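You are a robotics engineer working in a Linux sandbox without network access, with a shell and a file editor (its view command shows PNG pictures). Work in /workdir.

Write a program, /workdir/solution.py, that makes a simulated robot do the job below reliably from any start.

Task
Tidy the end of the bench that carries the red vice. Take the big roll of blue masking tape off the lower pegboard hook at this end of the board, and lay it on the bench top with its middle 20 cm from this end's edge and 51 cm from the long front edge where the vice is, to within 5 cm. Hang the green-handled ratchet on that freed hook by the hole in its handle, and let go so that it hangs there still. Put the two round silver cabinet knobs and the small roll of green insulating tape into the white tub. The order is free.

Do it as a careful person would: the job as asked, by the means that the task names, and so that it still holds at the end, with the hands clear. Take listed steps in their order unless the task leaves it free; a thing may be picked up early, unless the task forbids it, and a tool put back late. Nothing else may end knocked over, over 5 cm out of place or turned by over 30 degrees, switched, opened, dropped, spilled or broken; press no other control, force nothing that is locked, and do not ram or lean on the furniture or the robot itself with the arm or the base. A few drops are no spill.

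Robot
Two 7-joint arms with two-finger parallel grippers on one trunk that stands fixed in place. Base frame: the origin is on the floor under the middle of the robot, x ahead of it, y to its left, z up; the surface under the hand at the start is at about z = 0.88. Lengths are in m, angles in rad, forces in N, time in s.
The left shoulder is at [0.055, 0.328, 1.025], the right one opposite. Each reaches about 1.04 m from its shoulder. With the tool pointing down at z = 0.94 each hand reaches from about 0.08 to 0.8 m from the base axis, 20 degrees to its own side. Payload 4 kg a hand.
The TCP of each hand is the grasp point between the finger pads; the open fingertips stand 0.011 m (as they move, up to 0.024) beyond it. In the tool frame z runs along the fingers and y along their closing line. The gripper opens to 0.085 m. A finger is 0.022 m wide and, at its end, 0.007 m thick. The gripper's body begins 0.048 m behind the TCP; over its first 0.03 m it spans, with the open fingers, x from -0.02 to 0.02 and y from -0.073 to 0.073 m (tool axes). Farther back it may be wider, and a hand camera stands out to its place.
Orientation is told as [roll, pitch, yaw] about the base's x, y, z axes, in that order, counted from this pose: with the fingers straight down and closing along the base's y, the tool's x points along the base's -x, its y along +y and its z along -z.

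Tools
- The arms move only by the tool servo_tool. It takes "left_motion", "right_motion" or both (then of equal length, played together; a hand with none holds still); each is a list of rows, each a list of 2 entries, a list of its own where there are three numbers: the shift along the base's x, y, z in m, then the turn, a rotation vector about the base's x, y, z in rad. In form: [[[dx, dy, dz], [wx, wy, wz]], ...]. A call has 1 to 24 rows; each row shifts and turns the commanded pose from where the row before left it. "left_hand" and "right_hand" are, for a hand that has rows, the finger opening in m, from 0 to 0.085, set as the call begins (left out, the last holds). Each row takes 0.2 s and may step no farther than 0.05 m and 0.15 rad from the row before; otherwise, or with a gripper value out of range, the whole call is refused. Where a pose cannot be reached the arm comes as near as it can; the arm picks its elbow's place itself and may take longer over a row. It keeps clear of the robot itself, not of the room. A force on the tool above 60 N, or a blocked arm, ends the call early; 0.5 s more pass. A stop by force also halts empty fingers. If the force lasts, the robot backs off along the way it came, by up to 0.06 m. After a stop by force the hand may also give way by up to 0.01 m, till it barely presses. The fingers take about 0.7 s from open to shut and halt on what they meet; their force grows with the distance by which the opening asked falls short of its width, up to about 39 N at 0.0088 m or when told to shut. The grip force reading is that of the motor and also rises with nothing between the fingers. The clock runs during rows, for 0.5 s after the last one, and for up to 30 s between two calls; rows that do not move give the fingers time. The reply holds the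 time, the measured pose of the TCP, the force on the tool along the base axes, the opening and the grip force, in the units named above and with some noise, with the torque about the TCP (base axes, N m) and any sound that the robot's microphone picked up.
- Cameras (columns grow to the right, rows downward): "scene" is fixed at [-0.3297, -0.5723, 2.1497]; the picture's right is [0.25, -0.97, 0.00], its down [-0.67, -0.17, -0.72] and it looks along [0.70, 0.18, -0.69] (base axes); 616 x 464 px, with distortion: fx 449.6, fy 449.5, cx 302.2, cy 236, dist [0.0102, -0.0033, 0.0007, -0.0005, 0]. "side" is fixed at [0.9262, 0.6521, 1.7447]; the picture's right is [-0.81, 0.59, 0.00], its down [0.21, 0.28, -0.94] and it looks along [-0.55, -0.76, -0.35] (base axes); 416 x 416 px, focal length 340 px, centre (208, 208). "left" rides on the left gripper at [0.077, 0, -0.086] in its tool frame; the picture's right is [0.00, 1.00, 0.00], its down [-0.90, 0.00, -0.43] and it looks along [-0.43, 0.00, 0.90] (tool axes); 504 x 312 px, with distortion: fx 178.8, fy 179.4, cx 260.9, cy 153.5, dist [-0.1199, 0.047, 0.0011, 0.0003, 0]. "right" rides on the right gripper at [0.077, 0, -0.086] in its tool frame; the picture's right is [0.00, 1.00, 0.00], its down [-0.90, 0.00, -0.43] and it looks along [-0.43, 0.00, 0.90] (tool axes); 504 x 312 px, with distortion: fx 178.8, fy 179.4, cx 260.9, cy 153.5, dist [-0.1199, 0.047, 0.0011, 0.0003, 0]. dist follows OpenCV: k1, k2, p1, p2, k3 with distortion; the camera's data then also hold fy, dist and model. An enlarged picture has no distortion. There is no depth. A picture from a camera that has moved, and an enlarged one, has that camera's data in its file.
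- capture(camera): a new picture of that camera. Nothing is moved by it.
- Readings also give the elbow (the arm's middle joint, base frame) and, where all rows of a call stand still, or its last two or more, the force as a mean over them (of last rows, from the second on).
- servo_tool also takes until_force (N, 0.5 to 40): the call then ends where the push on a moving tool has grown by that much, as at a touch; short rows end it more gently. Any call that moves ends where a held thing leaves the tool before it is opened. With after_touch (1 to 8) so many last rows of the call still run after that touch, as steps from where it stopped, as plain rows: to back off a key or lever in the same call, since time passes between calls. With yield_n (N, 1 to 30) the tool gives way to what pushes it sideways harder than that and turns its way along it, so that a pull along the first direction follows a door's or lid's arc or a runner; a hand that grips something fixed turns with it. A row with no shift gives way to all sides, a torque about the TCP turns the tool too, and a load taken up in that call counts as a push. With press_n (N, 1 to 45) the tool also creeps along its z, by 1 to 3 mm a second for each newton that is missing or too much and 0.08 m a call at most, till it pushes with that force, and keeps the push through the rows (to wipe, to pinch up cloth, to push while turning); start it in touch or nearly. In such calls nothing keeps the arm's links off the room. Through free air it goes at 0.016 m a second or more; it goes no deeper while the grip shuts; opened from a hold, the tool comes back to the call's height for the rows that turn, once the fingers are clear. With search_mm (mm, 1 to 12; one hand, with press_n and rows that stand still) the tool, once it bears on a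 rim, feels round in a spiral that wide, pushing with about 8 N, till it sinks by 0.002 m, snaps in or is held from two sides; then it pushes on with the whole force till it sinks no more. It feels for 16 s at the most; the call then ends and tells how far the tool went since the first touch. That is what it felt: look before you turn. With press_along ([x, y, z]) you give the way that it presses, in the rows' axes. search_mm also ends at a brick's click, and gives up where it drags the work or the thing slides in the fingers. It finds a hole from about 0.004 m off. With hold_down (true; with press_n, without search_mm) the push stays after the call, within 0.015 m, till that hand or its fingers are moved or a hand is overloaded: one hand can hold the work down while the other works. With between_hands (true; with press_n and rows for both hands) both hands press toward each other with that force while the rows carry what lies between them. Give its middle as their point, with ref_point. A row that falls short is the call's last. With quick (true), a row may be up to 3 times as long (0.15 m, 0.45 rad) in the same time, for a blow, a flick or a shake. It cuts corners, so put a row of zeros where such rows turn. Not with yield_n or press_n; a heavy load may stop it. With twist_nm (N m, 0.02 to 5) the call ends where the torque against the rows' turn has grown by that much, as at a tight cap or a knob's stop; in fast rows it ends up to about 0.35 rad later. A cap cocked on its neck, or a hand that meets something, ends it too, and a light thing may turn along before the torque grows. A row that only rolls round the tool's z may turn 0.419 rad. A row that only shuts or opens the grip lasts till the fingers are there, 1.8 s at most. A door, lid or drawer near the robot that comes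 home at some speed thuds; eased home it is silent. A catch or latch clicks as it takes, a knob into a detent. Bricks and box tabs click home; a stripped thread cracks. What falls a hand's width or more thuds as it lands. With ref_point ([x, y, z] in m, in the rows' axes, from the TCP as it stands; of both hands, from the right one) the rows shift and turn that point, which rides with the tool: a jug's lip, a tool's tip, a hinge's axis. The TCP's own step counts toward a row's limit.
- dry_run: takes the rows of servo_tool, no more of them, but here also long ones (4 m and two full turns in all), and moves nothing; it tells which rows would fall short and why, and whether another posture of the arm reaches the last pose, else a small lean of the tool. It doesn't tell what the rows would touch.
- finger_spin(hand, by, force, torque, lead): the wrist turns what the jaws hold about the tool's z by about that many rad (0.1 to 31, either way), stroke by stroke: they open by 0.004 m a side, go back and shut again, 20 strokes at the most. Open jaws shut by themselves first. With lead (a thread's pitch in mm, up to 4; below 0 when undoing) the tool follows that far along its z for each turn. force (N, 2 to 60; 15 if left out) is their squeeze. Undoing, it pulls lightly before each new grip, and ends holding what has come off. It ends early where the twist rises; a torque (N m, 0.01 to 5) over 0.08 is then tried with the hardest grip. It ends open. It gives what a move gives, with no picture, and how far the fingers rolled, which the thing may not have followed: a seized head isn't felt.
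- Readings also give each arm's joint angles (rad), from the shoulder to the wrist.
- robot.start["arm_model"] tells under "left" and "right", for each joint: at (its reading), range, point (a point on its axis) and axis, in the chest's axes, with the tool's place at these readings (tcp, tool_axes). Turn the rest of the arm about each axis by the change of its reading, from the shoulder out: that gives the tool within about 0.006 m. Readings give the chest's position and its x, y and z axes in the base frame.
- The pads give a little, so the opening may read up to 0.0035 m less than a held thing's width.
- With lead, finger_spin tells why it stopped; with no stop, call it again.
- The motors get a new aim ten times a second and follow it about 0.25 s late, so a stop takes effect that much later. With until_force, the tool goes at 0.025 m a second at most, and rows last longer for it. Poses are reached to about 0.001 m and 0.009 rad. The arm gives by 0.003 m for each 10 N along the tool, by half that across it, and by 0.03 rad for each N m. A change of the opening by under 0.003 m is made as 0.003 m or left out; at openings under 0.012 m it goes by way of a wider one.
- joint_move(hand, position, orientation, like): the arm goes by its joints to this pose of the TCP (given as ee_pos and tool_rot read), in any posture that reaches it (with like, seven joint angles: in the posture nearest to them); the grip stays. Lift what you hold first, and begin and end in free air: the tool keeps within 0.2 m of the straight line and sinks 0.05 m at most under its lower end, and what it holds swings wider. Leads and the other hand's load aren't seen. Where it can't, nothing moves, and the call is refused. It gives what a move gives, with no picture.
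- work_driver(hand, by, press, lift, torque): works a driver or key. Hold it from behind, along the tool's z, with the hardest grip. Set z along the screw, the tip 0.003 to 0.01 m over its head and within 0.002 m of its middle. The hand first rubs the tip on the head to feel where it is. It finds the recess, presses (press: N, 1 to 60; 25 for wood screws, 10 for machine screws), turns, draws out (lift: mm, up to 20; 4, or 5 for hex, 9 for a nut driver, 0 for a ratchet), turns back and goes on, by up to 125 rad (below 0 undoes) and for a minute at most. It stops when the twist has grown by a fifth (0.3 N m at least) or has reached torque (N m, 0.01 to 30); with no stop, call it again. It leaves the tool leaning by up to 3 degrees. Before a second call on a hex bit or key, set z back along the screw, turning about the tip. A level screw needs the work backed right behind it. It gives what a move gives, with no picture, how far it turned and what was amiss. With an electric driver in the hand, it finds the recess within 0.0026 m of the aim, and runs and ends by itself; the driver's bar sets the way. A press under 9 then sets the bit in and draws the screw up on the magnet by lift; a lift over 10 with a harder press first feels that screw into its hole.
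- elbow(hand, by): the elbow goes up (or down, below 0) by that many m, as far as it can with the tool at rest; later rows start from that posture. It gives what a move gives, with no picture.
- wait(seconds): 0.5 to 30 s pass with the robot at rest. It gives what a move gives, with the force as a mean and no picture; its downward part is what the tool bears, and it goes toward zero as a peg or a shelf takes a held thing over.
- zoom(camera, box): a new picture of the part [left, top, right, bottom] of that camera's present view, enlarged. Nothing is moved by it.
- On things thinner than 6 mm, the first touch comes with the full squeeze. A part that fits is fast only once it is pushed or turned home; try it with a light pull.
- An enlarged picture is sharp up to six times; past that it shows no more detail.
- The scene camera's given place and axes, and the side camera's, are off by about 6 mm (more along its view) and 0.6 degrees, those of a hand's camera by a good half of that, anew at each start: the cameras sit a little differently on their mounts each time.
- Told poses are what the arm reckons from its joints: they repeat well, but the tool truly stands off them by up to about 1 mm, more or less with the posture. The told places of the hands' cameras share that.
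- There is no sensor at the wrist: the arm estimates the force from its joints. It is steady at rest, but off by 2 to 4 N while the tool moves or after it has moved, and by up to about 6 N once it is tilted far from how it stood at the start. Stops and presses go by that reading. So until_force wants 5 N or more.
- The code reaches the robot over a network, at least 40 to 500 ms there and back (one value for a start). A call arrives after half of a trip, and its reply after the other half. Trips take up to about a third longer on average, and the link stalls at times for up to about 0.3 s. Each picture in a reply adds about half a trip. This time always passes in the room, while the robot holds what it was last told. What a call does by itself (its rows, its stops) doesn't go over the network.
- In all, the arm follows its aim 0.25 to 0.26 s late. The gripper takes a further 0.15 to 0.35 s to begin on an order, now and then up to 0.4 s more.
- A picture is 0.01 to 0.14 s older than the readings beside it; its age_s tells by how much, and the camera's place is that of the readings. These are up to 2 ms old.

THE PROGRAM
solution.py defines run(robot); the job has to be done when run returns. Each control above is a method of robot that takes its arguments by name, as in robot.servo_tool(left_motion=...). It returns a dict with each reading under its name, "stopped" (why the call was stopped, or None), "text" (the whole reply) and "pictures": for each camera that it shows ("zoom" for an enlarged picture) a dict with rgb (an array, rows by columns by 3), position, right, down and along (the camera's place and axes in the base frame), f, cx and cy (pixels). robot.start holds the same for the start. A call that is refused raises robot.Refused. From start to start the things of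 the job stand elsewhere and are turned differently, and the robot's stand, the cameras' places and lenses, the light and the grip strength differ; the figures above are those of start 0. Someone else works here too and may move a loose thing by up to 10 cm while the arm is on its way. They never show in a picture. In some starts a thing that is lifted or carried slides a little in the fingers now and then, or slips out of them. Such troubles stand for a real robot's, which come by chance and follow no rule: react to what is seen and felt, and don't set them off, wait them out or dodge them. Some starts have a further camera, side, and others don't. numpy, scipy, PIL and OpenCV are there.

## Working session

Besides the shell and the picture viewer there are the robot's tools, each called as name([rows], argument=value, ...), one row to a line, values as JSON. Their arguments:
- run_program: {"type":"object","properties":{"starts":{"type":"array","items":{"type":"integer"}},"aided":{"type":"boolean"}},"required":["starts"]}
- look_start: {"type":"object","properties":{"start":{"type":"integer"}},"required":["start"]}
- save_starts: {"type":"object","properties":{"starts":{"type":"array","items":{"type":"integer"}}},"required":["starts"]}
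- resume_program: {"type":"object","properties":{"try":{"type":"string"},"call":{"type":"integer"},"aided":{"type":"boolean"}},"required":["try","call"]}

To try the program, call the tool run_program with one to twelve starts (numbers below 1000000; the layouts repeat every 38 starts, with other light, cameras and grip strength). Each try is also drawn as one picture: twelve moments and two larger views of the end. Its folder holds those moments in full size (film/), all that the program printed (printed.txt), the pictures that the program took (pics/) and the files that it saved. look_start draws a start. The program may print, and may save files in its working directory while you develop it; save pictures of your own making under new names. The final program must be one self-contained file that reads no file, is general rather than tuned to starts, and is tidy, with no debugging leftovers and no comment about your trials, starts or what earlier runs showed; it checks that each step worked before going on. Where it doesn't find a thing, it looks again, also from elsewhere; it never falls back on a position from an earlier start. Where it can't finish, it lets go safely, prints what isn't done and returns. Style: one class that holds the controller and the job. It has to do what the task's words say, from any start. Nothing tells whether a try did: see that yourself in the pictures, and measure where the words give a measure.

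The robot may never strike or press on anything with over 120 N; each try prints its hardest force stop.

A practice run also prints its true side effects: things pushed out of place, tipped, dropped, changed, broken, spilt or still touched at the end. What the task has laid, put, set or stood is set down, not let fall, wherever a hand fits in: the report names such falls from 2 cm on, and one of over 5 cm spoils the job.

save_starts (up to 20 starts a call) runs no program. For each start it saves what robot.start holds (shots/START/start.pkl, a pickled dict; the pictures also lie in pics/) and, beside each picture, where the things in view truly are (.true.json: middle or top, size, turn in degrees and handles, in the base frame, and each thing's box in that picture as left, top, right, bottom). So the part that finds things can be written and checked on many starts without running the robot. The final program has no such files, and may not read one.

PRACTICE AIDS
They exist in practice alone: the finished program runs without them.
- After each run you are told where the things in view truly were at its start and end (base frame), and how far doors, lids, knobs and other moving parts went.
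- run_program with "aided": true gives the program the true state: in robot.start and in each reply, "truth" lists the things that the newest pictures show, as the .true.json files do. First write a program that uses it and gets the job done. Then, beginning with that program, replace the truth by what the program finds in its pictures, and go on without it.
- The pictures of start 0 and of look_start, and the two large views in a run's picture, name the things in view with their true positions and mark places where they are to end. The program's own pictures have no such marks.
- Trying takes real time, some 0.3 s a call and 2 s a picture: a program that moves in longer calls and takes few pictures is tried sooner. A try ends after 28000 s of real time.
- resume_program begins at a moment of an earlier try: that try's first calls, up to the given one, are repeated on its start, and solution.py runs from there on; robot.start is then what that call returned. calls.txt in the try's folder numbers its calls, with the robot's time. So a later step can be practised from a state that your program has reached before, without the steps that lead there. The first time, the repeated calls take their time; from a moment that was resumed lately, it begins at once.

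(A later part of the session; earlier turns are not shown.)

View /workdir/view/scene0.png

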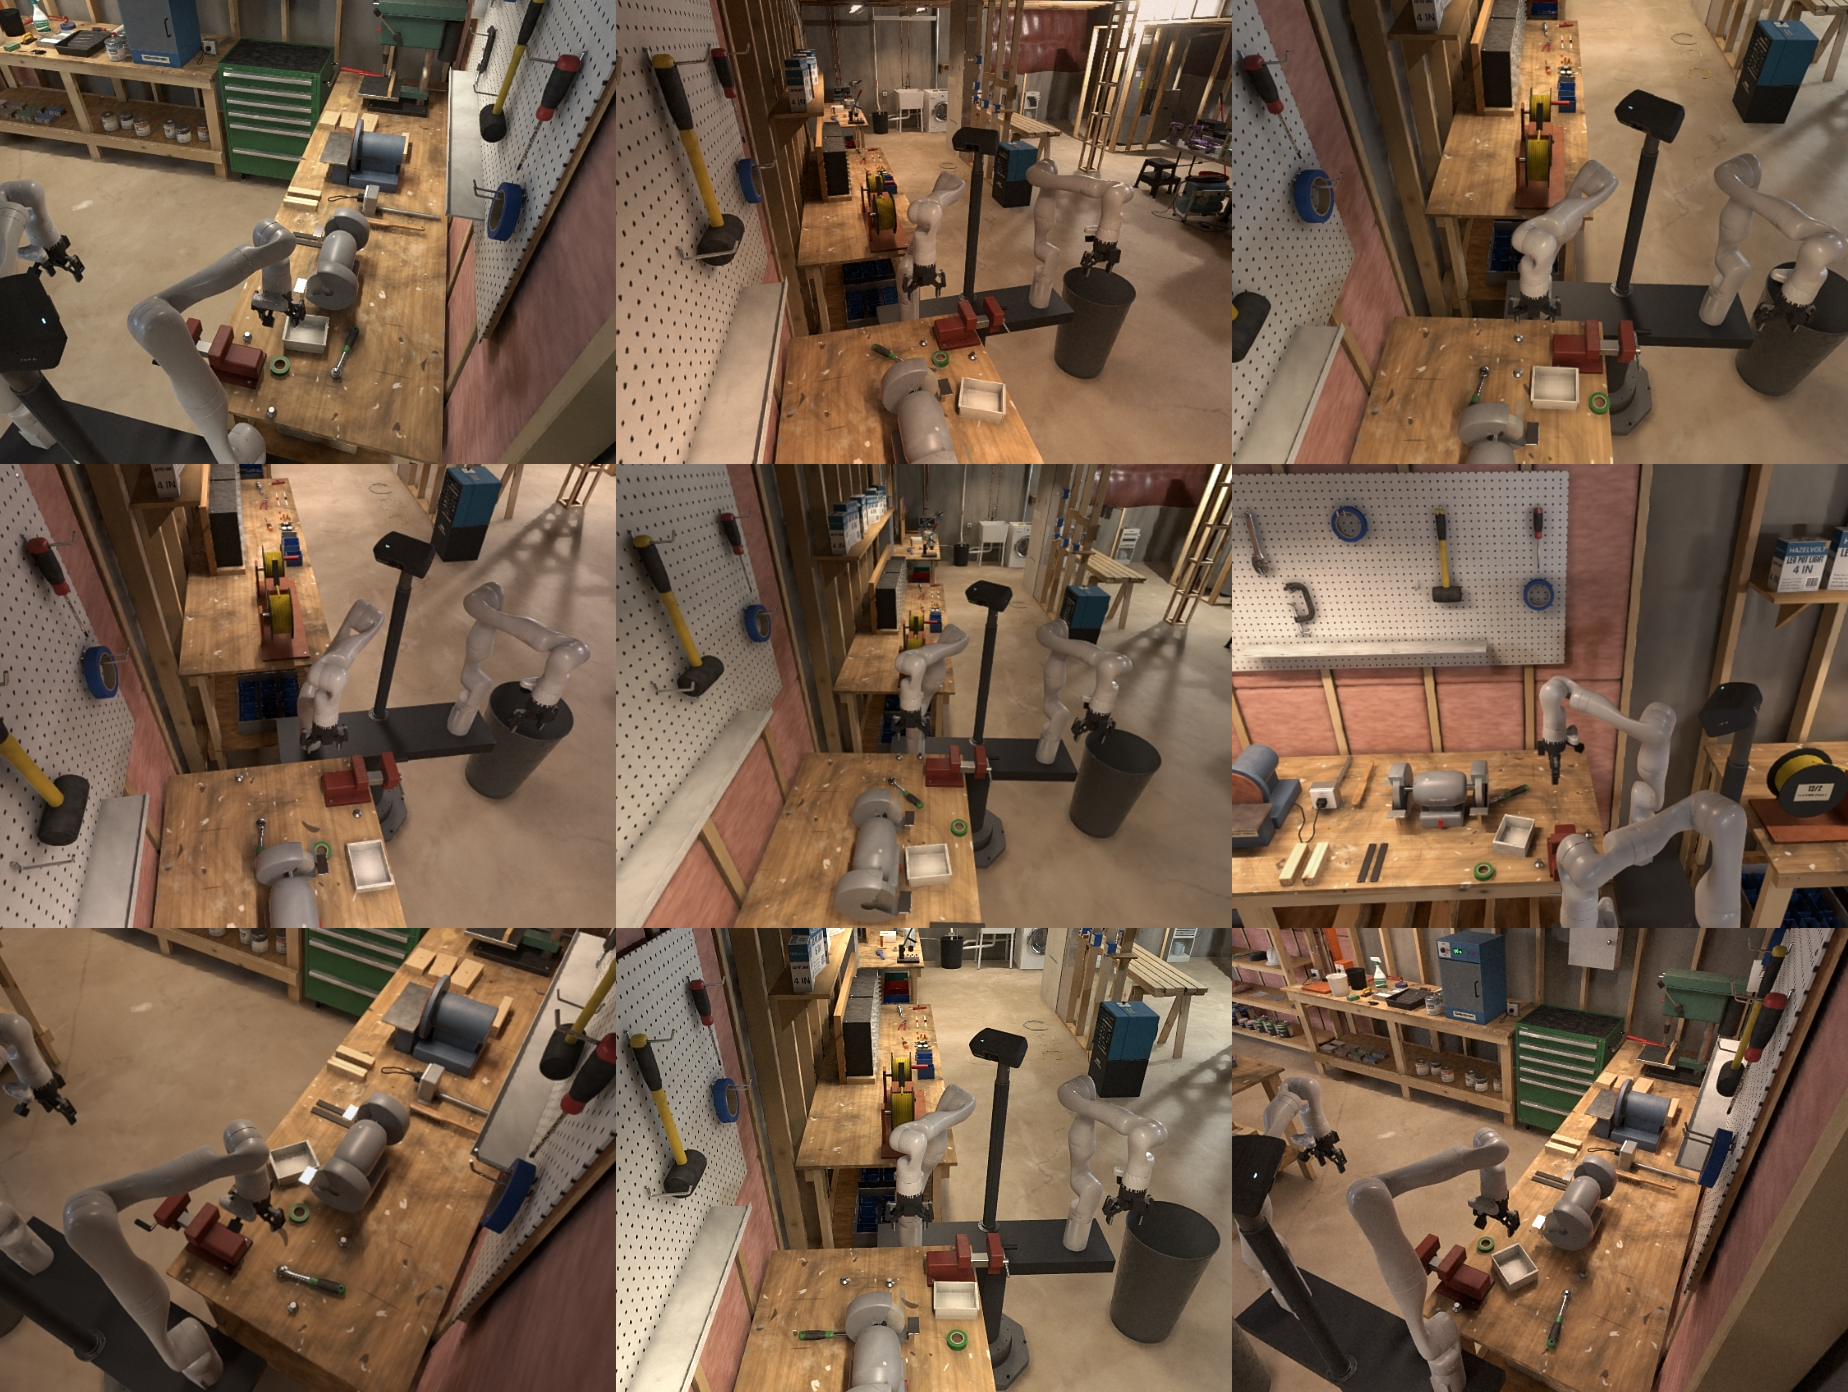

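View /workdir/view/right0.png

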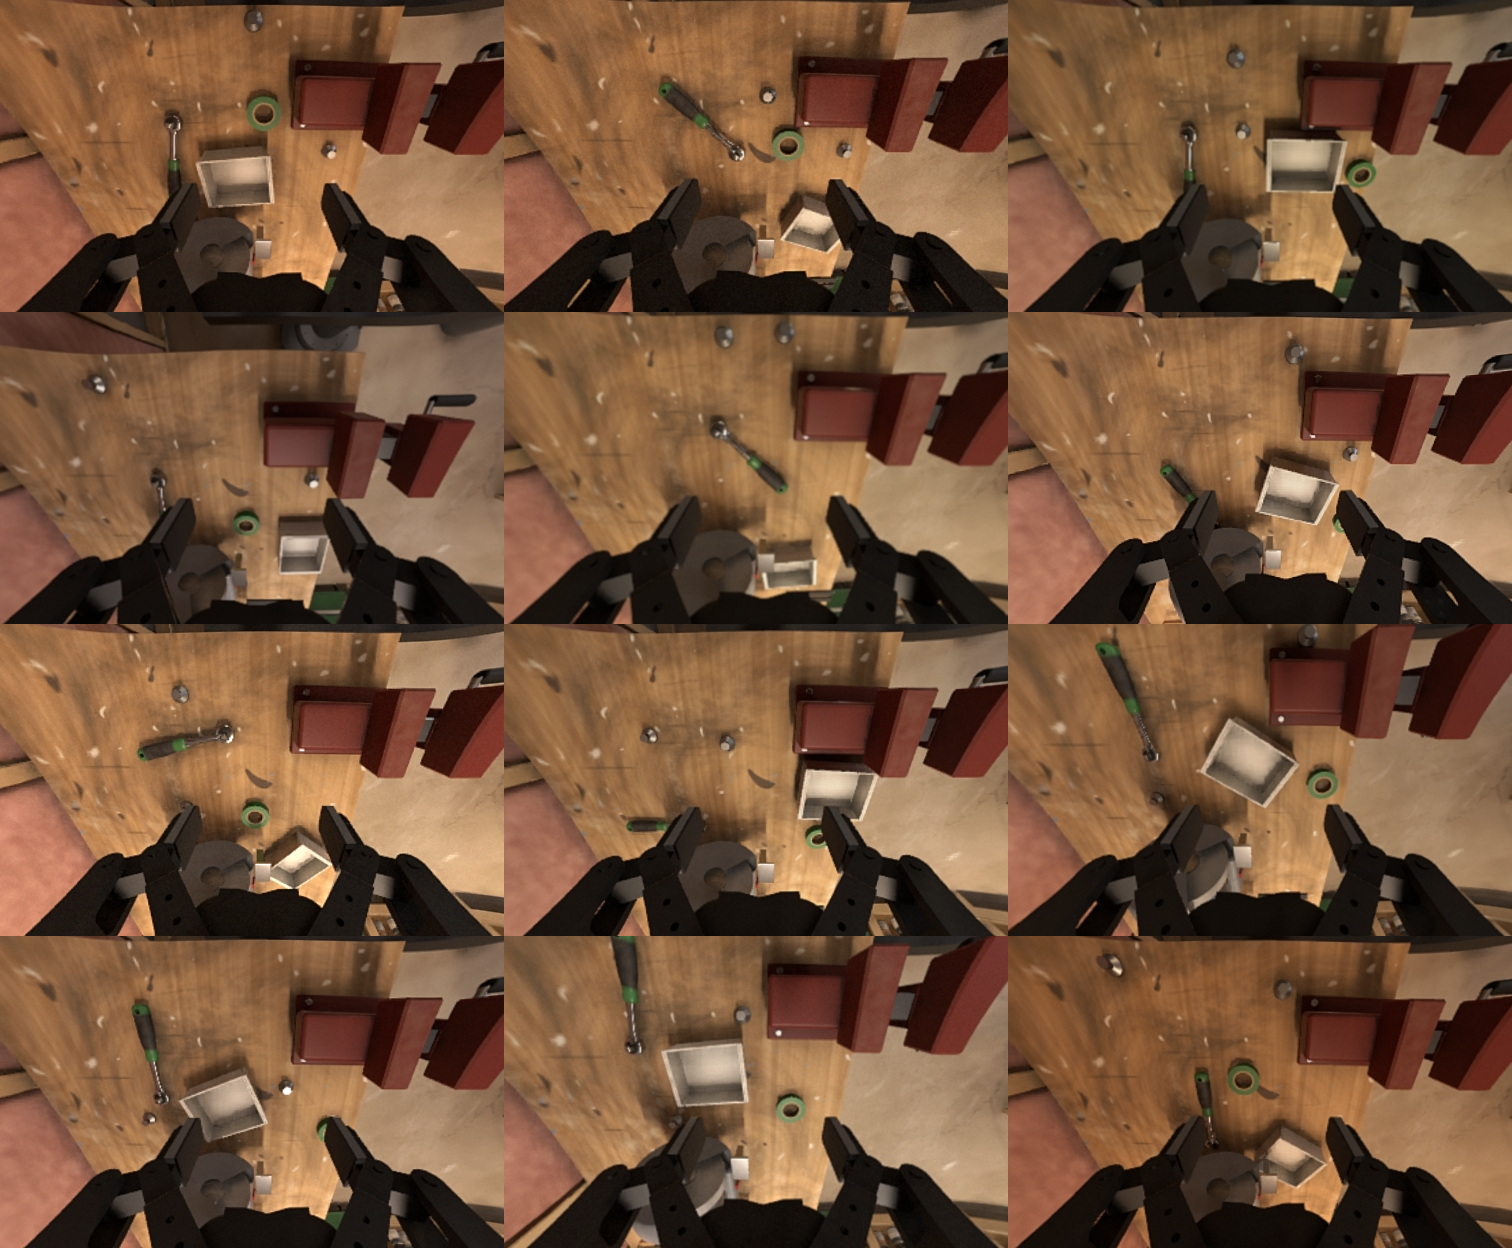

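```bash
cd /workdir; python3 -c "
import pickle, json, numpy as np
for s in range(38):
    d=pickle.load(open(f'shots/{s}/start.pkl','rb'))
    th={}
    for c in ['scene','right','left','side']:
        try: t=json.load(open(f'shots/{s}/pics/000_{c}.true.json'))
        except: continue
        for x in t['things']:
            k=(x['name'],tuple(x.get('centre',x.get('top'))))
            th[k]=x
    g=lambda n:[x for k,x in sorted(th.items()) if k[0]==n]
    h=g('bottom right pegboard hook')[0]['top']; o=np.array(h[:2])-[0.402,-0.761]
    f=lambda x:'(%.2f %.2f|%4d)'%(x['centre'][0]-o[0],x['centre'][1]-o[1],x['yaw'])
    print(s,'S' if 'side' in d['pictures'] else '-', h, g('masking tape')[0]['yaw'],g('masking tape')[0]['tilt'],'K',*[f(x) for x in g('cabinet knob')],'T',*[f(x) for x in g('insulating tape')],'R',*[f(x) for x in g('ratchet')],'B',*[f(x) for x in g('weighing tub')], set(k[0] for k in th)-{'cabinet knob','insulating tape','ratchet','weighing tub','weighing tub inside','vice jaw','vice screw handle','masking tape','bottom right pegboard hook','bench grinder wheels','bench grinder switch'} or '')
"
```

```text
0 S [0.402, -0.761, 1.629] -11.0 93 K (0.22 -0.35| 155) (0.45 -0.20|  44) T (0.37 -0.33|-139) R (0.47 -0.52| 169) B (0.50 -0.38| -84) 
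1 S [0.402, -0.761, 1.629] -11.0 93 K (0.34 -0.33| -28) (0.45 -0.17| -45) T (0.44 -0.29| -11) R (0.40 -0.45|  44) B (0.64 -0.21|-114) 
2 S [0.402, -0.761, 1.629] -11.0 93 K (0.28 -0.39| 160) (0.41 -0.39| -47) T (0.50 -0.14|  90) R (0.49 -0.51| 170) B (0.46 -0.27|  89) 
3 S [0.452, -0.811, 1.629] -11.0 93 K (0.25 -0.57|-156) (0.44 -0.18|-162) T (0.55 -0.32| -24) R (0.52 -0.51| 174) B (0.62 -0.18|-179) 
4 S [0.402, -0.761, 1.629] -11.0 93 K (0.23 -0.30|  -5) (0.23 -0.40|   2) T (0.60 -0.15|-118) R (0.44 -0.36|-135) B (0.75 -0.27|  97) 
5 S [0.402, -0.761, 1.629] -11.0 93 K (0.25 -0.30| -80) (0.43 -0.17|  84) T (0.61 -0.15| -99) R (0.55 -0.52|  28) B (0.51 -0.29|-106) 
6 S [0.402, -0.761, 1.629] -11.0 93 K (0.29 -0.48| 101) (0.53 -0.51| -19) T (0.55 -0.35|-158) R (0.38 -0.48| 102) B (0.69 -0.24| -40) 
7 S [0.402, -0.761, 1.629] -11.0 93 K (0.36 -0.56|  -2) (0.38 -0.41|-102) T (0.62 -0.20| -65) R (0.58 -0.57|  91) B (0.48 -0.19| -93) 
8 S [0.352, -0.811, 1.629] -11.0 93 K (0.26 -0.22|-158) (0.56 -0.53|  62) T (0.52 -0.17|   5) R (0.37 -0.52|   7) B (0.47 -0.32|-124) 
9 S [0.402, -0.761, 1.629] -11.0 93 K (0.45 -0.29|  46) (0.53 -0.60|-160) T (0.56 -0.17|  44) R (0.39 -0.55|   0) B (0.48 -0.41| -68) 
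10 S [0.352, -0.811, 1.629] -11.0 93 K (0.36 -0.32| -41) (0.58 -0.49| -73) T (0.55 -0.23| -83) R (0.33 -0.52| -12) B (0.46 -0.39|  94) 
11 S [0.402, -0.761, 1.629] -11.0 93 K (0.23 -0.59|-148) (0.27 -0.31| 105) T (0.43 -0.38| -94) R (0.52 -0.47|   0) B (0.63 -0.28|-125) 
12 S [0.352, -0.811, 1.629] -11.0 93 K (0.25 -0.53|-128) (0.47 -0.20|  57) T (0.59 -0.20|   2) R (0.46 -0.50| 149) B (0.47 -0.33|   0) 
13 S [0.402, -0.761, 1.629] -11.0 93 K (0.34 -0.57| -85) (0.57 -0.32|   4) T (0.30 -0.40| -68) R (0.53 -0.60| 107) B (0.51 -0.43|   0) 
14 S [0.402, -0.761, 1.629] -11.0 93 K (0.31 -0.41| 123) (0.56 -0.54|-141) T (0.44 -0.23|  70) R (0.39 -0.55| 172) B (0.48 -0.38|-105) 
15 S [0.552, -0.811, 1.629] -11.0 93 K (0.22 -0.16|-176) (0.52 -0.41| 106) T (0.64 -0.17|-128) R (0.31 -0.45| -26) B (0.50 -0.17| -17) 
16 S [0.402, -0.811, 1.629] -11.0 93 K (0.22 -0.30|  21) (0.35 -0.36| 153) T (0.45 -0.36|  44) R (0.48 -0.52|  -1) B (0.63 -0.26|  26) 
17 S [0.352, -0.811, 1.629] -11.0 93 K (0.26 -0.46|-134) (0.26 -0.37| 126) T (0.65 -0.16| 126) R (0.52 -0.37|  13) B (0.55 -0.56|  82) 
18 S [0.402, -0.761, 1.629] -11.0 93 K (0.23 -0.35|-127) (0.26 -0.41|-148) T (0.59 -0.15| -67) R (0.46 -0.50|  20) B (0.65 -0.30| -97) 
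19 S [0.402, -0.761, 1.629] -11.0 93 K (0.29 -0.62|  44) (0.38 -0.30| -33) T (0.49 -0.20| -54) R (0.38 -0.50|-171) B (0.53 -0.34| -81) 
20 S [0.402, -0.811, 1.629] -11.0 93 K (0.22 -0.55| -45) (0.56 -0.52| -47) T (0.44 -0.24|  60) R (0.31 -0.43|  28) B (0.58 -0.32|  12) 
21 S [0.402, -0.761, 1.629] -11.0 93 K (0.23 -0.58|-162) (0.25 -0.40| -26) T (0.49 -0.17| -46) R (0.46 -0.51|  22) B (0.48 -0.36| -27) 
22 S [0.402, -0.811, 1.629] -11.0 93 K (0.23 -0.20| 168) (0.55 -0.53| 104) T (0.50 -0.24| -81) R (0.43 -0.50|-131) B (0.64 -0.27|   9) 
23 S [0.402, -0.761, 1.629] -11.0 93 K (0.24 -0.50|  15) (0.28 -0.57| -91) T (0.44 -0.20| 133) R (0.38 -0.49|  18) B (0.47 -0.34|  83) 
24 S [0.352, -0.811, 1.629] -11.0 93 K (0.33 -0.50|-117) (0.42 -0.30|  85) T (0.44 -0.15| -55) R (0.52 -0.52| -25) B (0.63 -0.31|  12) 
25 S [0.402, -0.811, 1.629] -11.0 93 K (0.24 -0.39|  20) (0.24 -0.26| -24) T (0.69 -0.22|  70) R (0.41 -0.52|  10) B (0.54 -0.28| -72) 
26 S [0.402, -0.761, 1.629] -11.0 93 K (0.41 -0.42|  58) (0.42 -0.25| -28) T (0.69 -0.33|  80) R (0.42 -0.53| 163) B (0.57 -0.23| -80) 
27 S [0.402, -0.761, 1.629] -11.0 93 K (0.24 -0.26| 113) (0.44 -0.56|  75) T (0.56 -0.22| -74) R (0.31 -0.51| -16) B (0.43 -0.37|  98) 
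28 S [0.402, -0.761, 1.629] -11.0 93 K (0.42 -0.46|-168) (0.51 -0.55|   0) T (0.56 -0.16| -79) R (0.37 -0.52|   0) B (0.53 -0.31| 108) 
29 S [0.402, -0.761, 1.629] -11.0 93 K (0.23 -0.42|  96) (0.37 -0.53| 146) T (0.66 -0.22|  13) R (0.38 -0.46|   0) B (0.52 -0.30| -16) 
30 S [0.402, -0.761, 1.629] -11.0 93 K (0.26 -0.26|-169) (0.56 -0.41|  66) T (0.52 -0.22|  87) R (0.36 -0.48|  40) B (0.68 -0.27| -25) 
31 S [0.402, -0.811, 1.629] -11.0 93 K (0.25 -0.26| 169) (0.44 -0.50| 155) T (0.54 -0.17| 162) R (0.55 -0.57|  61) B (0.53 -0.30| -20) 
32 S [0.402, -0.761, 1.629] -11.0 93 K (0.27 -0.49| -83) (0.42 -0.31|  98) T (0.70 -0.14| 109) R (0.52 -0.57| 103) B (0.60 -0.30| 122) 
33 S [0.402, -0.811, 1.629] -11.0 93 K (0.32 -0.42|-125) (0.32 -0.31| -97) T (0.50 -0.16| 124) R (0.47 -0.55|  14) B (0.47 -0.34| -36) 
34 S [0.402, -0.761, 1.629] -11.0 93 K (0.26 -0.40|  78) (0.26 -0.33|-101) T (0.46 -0.24|  68) R (0.30 -0.55|   7) B (0.49 -0.50|-112) 
35 S [0.452, -0.811, 1.629] -11.0 93 K (0.31 -0.43| 158) (0.47 -0.17|  -5) T (0.58 -0.16|  20) R (0.43 -0.54| -22) B (0.53 -0.31|-157) 
36 S [0.402, -0.761, 1.629] -11.0 93 K (0.29 -0.48|-101) (0.29 -0.54| -10) T (0.23 -0.17|-160) R (0.44 -0.54| 178) B (0.43 -0.37| 109) 
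37 S [0.402, -0.761, 1.629] -11.0 93 K (0.25 -0.28|  84) (0.50 -0.48|-155) T (0.55 -0.15|-103) R (0.35 -0.56|   1) B (0.49 -0.35| -73) 
```

```bash
cd /workdir; cat > solution.py <<'EOF'
import numpy as np
def proj(p, X):
    d=np.array(X)-p['position']
    z=d@p['along']
    return p['cx']+p['f']*(d@p['right'])/z, p['cy']+p['f']*(d@p['down'])/z
def run(robot):
    P=robot.start['pictures']
    for cam in ['scene','side']:
        u,v=proj(P[cam],[0.402,-0.78,1.61])
        r=robot.zoom(camera=cam, box=[int(u-40),int(v-40),int(u+40),int(v+40)])
        print(r['text']); print({k:(v if k!='rgb' else v.shape) for k,v in r['pictures']['zoom'].items()})
    for X in ([0.396, -0.448, 0.896],[0.345, -0.33, 0.892],[0.438, -0.289, 0.889]):
        u,v=proj(P['right'],X)
        r=robot.zoom(camera='right', box=[int(u-50),int(v-45),int(u+50),int(v+45)])
        print(r['text']); print({k:(v if k!='rgb' else v.shape) for k,v in r['pictures']['zoom'].items()})
    r=robot.zoom(camera='right', box=[0,0,504,312])
    print(r['text']); print({k:(v if k!='rgb' else v.shape) for k,v in r['pictures']['zoom'].items()})
    r=robot.servo_tool(right_motion=[[[0,0,0.02],[0,0,0]]]*3)
    print(r['text'], r.keys(), r['pictures'].keys())
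    r=robot.dry_run(right_motion=[[[0,-0.2,0.4],[0,0,0]],[[0,0,0],[-1.57,0,0]]])
    print(r['text'], r.keys())
    r=robot.capture(camera='right')
    print(r['text'], r.keys(), r['pictures'].keys())
    print([m for m in dir(robot) if not m.startswith('__')])
EOF
```

```text
(no output)
```

run_program(starts=[1])

```text
start 1: the program ran to its end; ended at 3 s after 9 calls; force stops 0; side effects: none; picture: runs/003_start1/film.png
truly, at the start (base frame, m): masking tape middle [0.402, -0.794, 1.591], turned -11.0 degrees; ratchet middle [0.396, -0.448, 0.896], turned 44.0 degrees; bottom right pegboard hook top [0.402, -0.761, 1.629], turned 180.0 degrees; insulating tape middle [0.438, -0.289, 0.889], turned -11.0 degrees; weighing tub inside top [0.643, -0.212, 0.883], turned -114.0 degrees; cabinet knob middle [0.345, -0.33, 0.892], turned -28.0 degrees; cabinet knob middle [0.451, -0.172, 0.892], turned -45.0 degrees; vice jaw middle [0.34, -0.097, 0.958], slid to 0.0 (shut 0.0, open 0.064); weighing tub middle [0.643, -0.212, 0.905], turned -114.0 degrees; vice screw handle middle [0.316, -0.007, 0.93], turned to 0.0 degrees (shut 0.0, open 3840.0); bench grinder wheels middle [0.77, -0.43, 1.005], turned to 0.0 degrees (shut 0.0, open 180.0)
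truly, at the end (base frame, m): masking tape middle [0.402, -0.794, 1.591], turned -11.0 degrees; ratchet middle [0.396, -0.448, 0.896], turned 44.0 degrees; bottom right pegboard hook top [0.402, -0.761, 1.629], turned 180.0 degrees; insulating tape middle [0.438, -0.289, 0.889], turned -11.0 degrees; weighing tub inside top [0.643, -0.212, 0.883], turned -114.0 degrees; cabinet knob middle [0.345, -0.33, 0.892], turned -28.0 degrees; cabinet knob middle [0.451, -0.172, 0.892], turned -45.0 degrees; vice jaw middle [0.34, -0.097, 0.958], slid to 0.0 (shut 0.0, open 0.064); vice screw handle middle [0.316, -0.007, 0.93], turned to 0.0 degrees (shut 0.0, open 3840.0); weighing tub middle [0.643, -0.212, 0.905], turned -114.0 degrees; bench grinder wheels middle [0.77, -0.43, 1.005], turned to 0.0 degrees (shut 0.0, open 180.0)
truly, parts that move: vice jaw slides from 0 (shut) to 64 (open) mm: 0 at the start, 0 to 0 on the way, 0 at the end; vice screw handle turns from 0 (shut) to 3840 (open) degrees: 0 at the start, 0 to 0 on the way, 0 at the end; bench grinder wheels turns from 0 (shut) to 180 (open) degrees: 0 at the start, 0 to 0 on the way, 0 at the end
own
{'position': array([ 0.2972, -0.3354,  1.2159]), 'right': array([ 4.e-04,  1.e+00, -7.e-04]), 'down': array([ 9.015e-01, -1.000e-04,  4.327e-01]), 'along': array([ 4.327e-01, -9.000e-04, -9.015e-01]), 'f': 590.8, 'cx': 241.2, 'cy': 350.4, 'age_s': 0.022, 'rgb': (313, 504, 3)}
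3.39 times; it has an f, cx and cy of its own
{'position': array([ 0.2972, -0.3354,  1.2159]), 'right': array([ 4.e-04,  1.e+00, -8.e-04]), 'down': array([ 9.015e-01, -1.000e-04,  4.327e-01]), 'along': array([ 4.327e-01, -9.000e-04, -9.015e-01]), 'f': 605.8, 'cx': 170.7, 'cy': 182.8, 'age_s': 0.03, 'rgb': (313, 504, 3)}
0.94 times; it has an f, cx and cy of its own
{'position': array([ 0.2972, -0.3354,  1.2159]), 'right': array([ 4.e-04,  1.e+00, -8.e-04]), 'down': array([0.9015, 0.    , 0.4327]), 'along': array([ 4.327e-01, -9.000e-04, -9.015e-01]), 'f': 167.3, 'cx': 258.5, 'cy': 154.0, 'age_s': 0.048, 'rgb': (313, 504, 3)}
clock: 2.7
left_ee_pos: [0.3735, 0.3352, 1.1292]
left_tool_rot: [0.0, 0.0, 0.0]
left_contact_force: [-0.1, 0.0, -0.1]
left_torque: [0.0, 0.0, -0.03]
left_opening: 0.0851
left_gripper_force: 0.2
left_joint angles: [-1.859, -0.255, -1.456, 1.567, -0.255, 1.604, -2.742]
left_elbow: [0.081, 0.2188, 1.43]
right_ee_pos: [0.3737, -0.3353, 1.1894]
right_tool_rot: [-0.002, -0.003, 0.002]
right_contact_force: [0.4, 0.7, -1.2]
right_torque: [-0.24, 0.09, -0.21]
right_opening: 0.0851
right_gripper_force: 0.0
right_joint angles: [-1.963, -0.356, -1.34, 1.367, -0.361, 1.84, -2.602]
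right_elbow: [0.1091, -0.185, 1.4169]
right joints allow a turn about the tool's z of: [0.698, -5.934]
chest position: [-0.0001, -0.0001, 1.0246]
chest axes: [[1.0, 0.0, 0.0], [0.0, 1.0, 0.0], [0.0, 0.0, 1.0]] dict_keys(['stopped', 'text', 'clock', 'left_ee_pos', 'left_tool_rot', 'left_contact_force', 'left_torque', 'left_opening', 'left_gripper_force', 'left_joint angles', 'left_elbow', 'right_ee_pos', 'right_tool_rot', 'right_contact_force', 'right_torque', 'right_opening', 'right_gripper_force', 'right_joint angles', 'right_elbow', "right joints allow a turn about the tool's z of", 'chest position', 'chest axes', 'pictures']) dict_keys([])
right hand would fall short: row 1, 2 (row 1: joint 6 at its end (1 is at the shoulder); short by 0.354 m and 0.0 rad; another posture of the arm reaches the last pose) dict_keys(['stopped', 'text', 'right hand would fall short', 'pictures'])
taken dict_keys(['stopped', 'text', 'taken', 'pictures']) dict_keys(['right'])
['Refused', '_answer', '_n', 'start']
```

```bash
cd /workdir; ls -R runs/003_start1; cat runs/003_start1/printed.txt | head -20; cat runs/003_start1/calls.txt; cat > tools.py <<'EOF'
import numpy as np, cv2, glob, sys
def mos(L,n,size=None):
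    if size: L=[cv2.resize(x,size,interpolation=cv2.INTER_AREA) for x in L]
    h=max(x.shape[0] for x in L); w=max(x.shape[1] for x in L)
    L=[np.pad(x,((0,h-x.shape[0]),(0,w-x.shape[1]),(0,0))) for x in L]
    while len(L)%n: L.append(np.zeros_like(L[0]))
    return np.vstack([np.hstack(L[i:i+n]) for i in range(0,len(L),n)])
def lab(f):
    im=cv2.imread(f); cv2.putText(im,f.split('/')[-1][:-4],(3,14),0,0.45,(0,255,255),1); return im
if __name__=='__main__':
    out,n=sys.argv[1],int(sys.argv[2])
    cv2.imwrite(out,mos([lab(f) for f in sys.argv[3:]],n))
EOF
python3 tools.py view/a.png 3 runs/003_start1/pics/*zoom*.png
```

```text
runs/003_start1:
calls.txt
film
film.png
pics
printed.txt
solution.py

runs/003_start1/film:
00_0s.png
01_0s.png
02_0s.png
03_0s.png
04_0s.png
05_0s.png
06_3s.png
07_3s.png
08_3s.png
09_3s.png
10_3s.png
11_3s.png

runs/003_start1/pics:
000_left.json
000_left.png
000_right.json
000_right.png
000_scene.json
000_scene.png
000_side.json
000_side.png
001_zoom.json
001_zoom.png
002_zoom.json
002_zoom.png
003_zoom.json
003_zoom.png
004_zoom.json
004_zoom.png
005_zoom.json
005_zoom.png
006_zoom.json
006_zoom.png
009_right.json
009_right.png
5.79 times; it has an f, cx and cy of its own
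{'position': array([ 1.3744, -0.5863,  1.9128]), 'right': array([0.2266, 0.974 , 0.    ]), 'down': array([ 0.4557, -0.106 , -0.8838]), 'along': array([-0.8608,  0.2003, -0.4679]), 'f': 2152.3, 'cx': 1244.0, 'cy': 589.5, 'age_s': 0.028, 'rgb': (462, 616, 3)}
5.20 times; it has an f, cx and cy of its own
{'position': array([1.3963, 0.3396, 1.5602]), 'right': array([-0.4463,  0.8949,  0.    ]), 'down': array([ 0.2013,  0.1004, -0.9744]), 'along': array([-0.872 , -0.4348, -0.2249]), 'f': 1750.6, 'cx': 936.0, 'cy': 681.2, 'age_s': 0.038, 'rgb': (416, 416, 3)}
3.29 times; it has an f, cx and cy of its own
{'position': array([ 0.2972, -0.3354,  1.2159]), 'right': array([ 3.e-04,  1.e+00, -7.e-04]), 'down': array([0.9015, 0.    , 0.4328]), 'along': array([ 4.328e-01, -8.000e-04, -9.015e-01]), 'f': 589.1, 'cx': 463.7, 'cy': 252.9, 'age_s': 0.048, 'rgb': (313, 504, 3)}
3.30 times; it has an f, cx and cy of its own
{'position': array([ 0.2972, -0.3354,  1.2159]), 'right': array([ 4.e-04,  1.e+00, -7.e-04]), 'down': array([ 9.015e-01, -1.000e-04,  4.327e-01]), 'along': array([ 4.327e-01, -9.000e-04, -9.015e-01]), 'f': 590.8, 'cx': 241.2, 'cy': 350.4, 'age_s': 0.022, 'rgb': (313, 504, 3)}
3.39 times; it has an f, cx and cy of its own
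{'position': array([ 0.2972, -0.3354,  1.2159]), 'right': array([ 4.e-04,  1.e+00, -8.e-04]), 'down': array([ 9.015e-01, -1.000e-04,  4.327e-01]), 'along': array([ 4.327e-01, -9.000e-04, -9.015e-01]), 'f': 605.8, 'cx': 170.7, 'cy': 182.8, 'age_s': 0.03, 'rgb': (313, 504, 3)}
0.94 times; it has an f, cx and cy of its own
{'position': array([ 0.2972, -0.3354,  1.2159]), 'right': array([ 4.e-04,  1.e+00, -8.e-04]), 'down': array([0.9015, 0.    , 0.4327]), 'along': array([ 4.327e-01, -9.000e-04, -9.015e-01]), 'f': 167.3, 'cx': 258.5, 'cy': 154.0, 'age_s': 0.048, 'rgb': (313, 504, 3)}
clock: 2.7
left_ee_pos: [0.3735, 0.3352, 1.1292]
left_tool_rot: [0.0, 0.0, 0.0]
left_contact_force: [-0.1, 0.0, -0.1]
left_torque: [0.0, 0.0, -0.03]
left_opening: 0.0851
left_gripper_force: 0.2
left_joint angles: [-1.859, -0.255, -1.456, 1.567, -0.255, 1.604, -2.742]
1 0.1 s zoom
2 0.4 s zoom
3 0.6 s zoom
4 0.8 s zoom
5 1.1 s zoom
6 1.3 s zoom
7 2.7 s servo_tool
8 2.8 s dry_run
9 3.0 s capture
```

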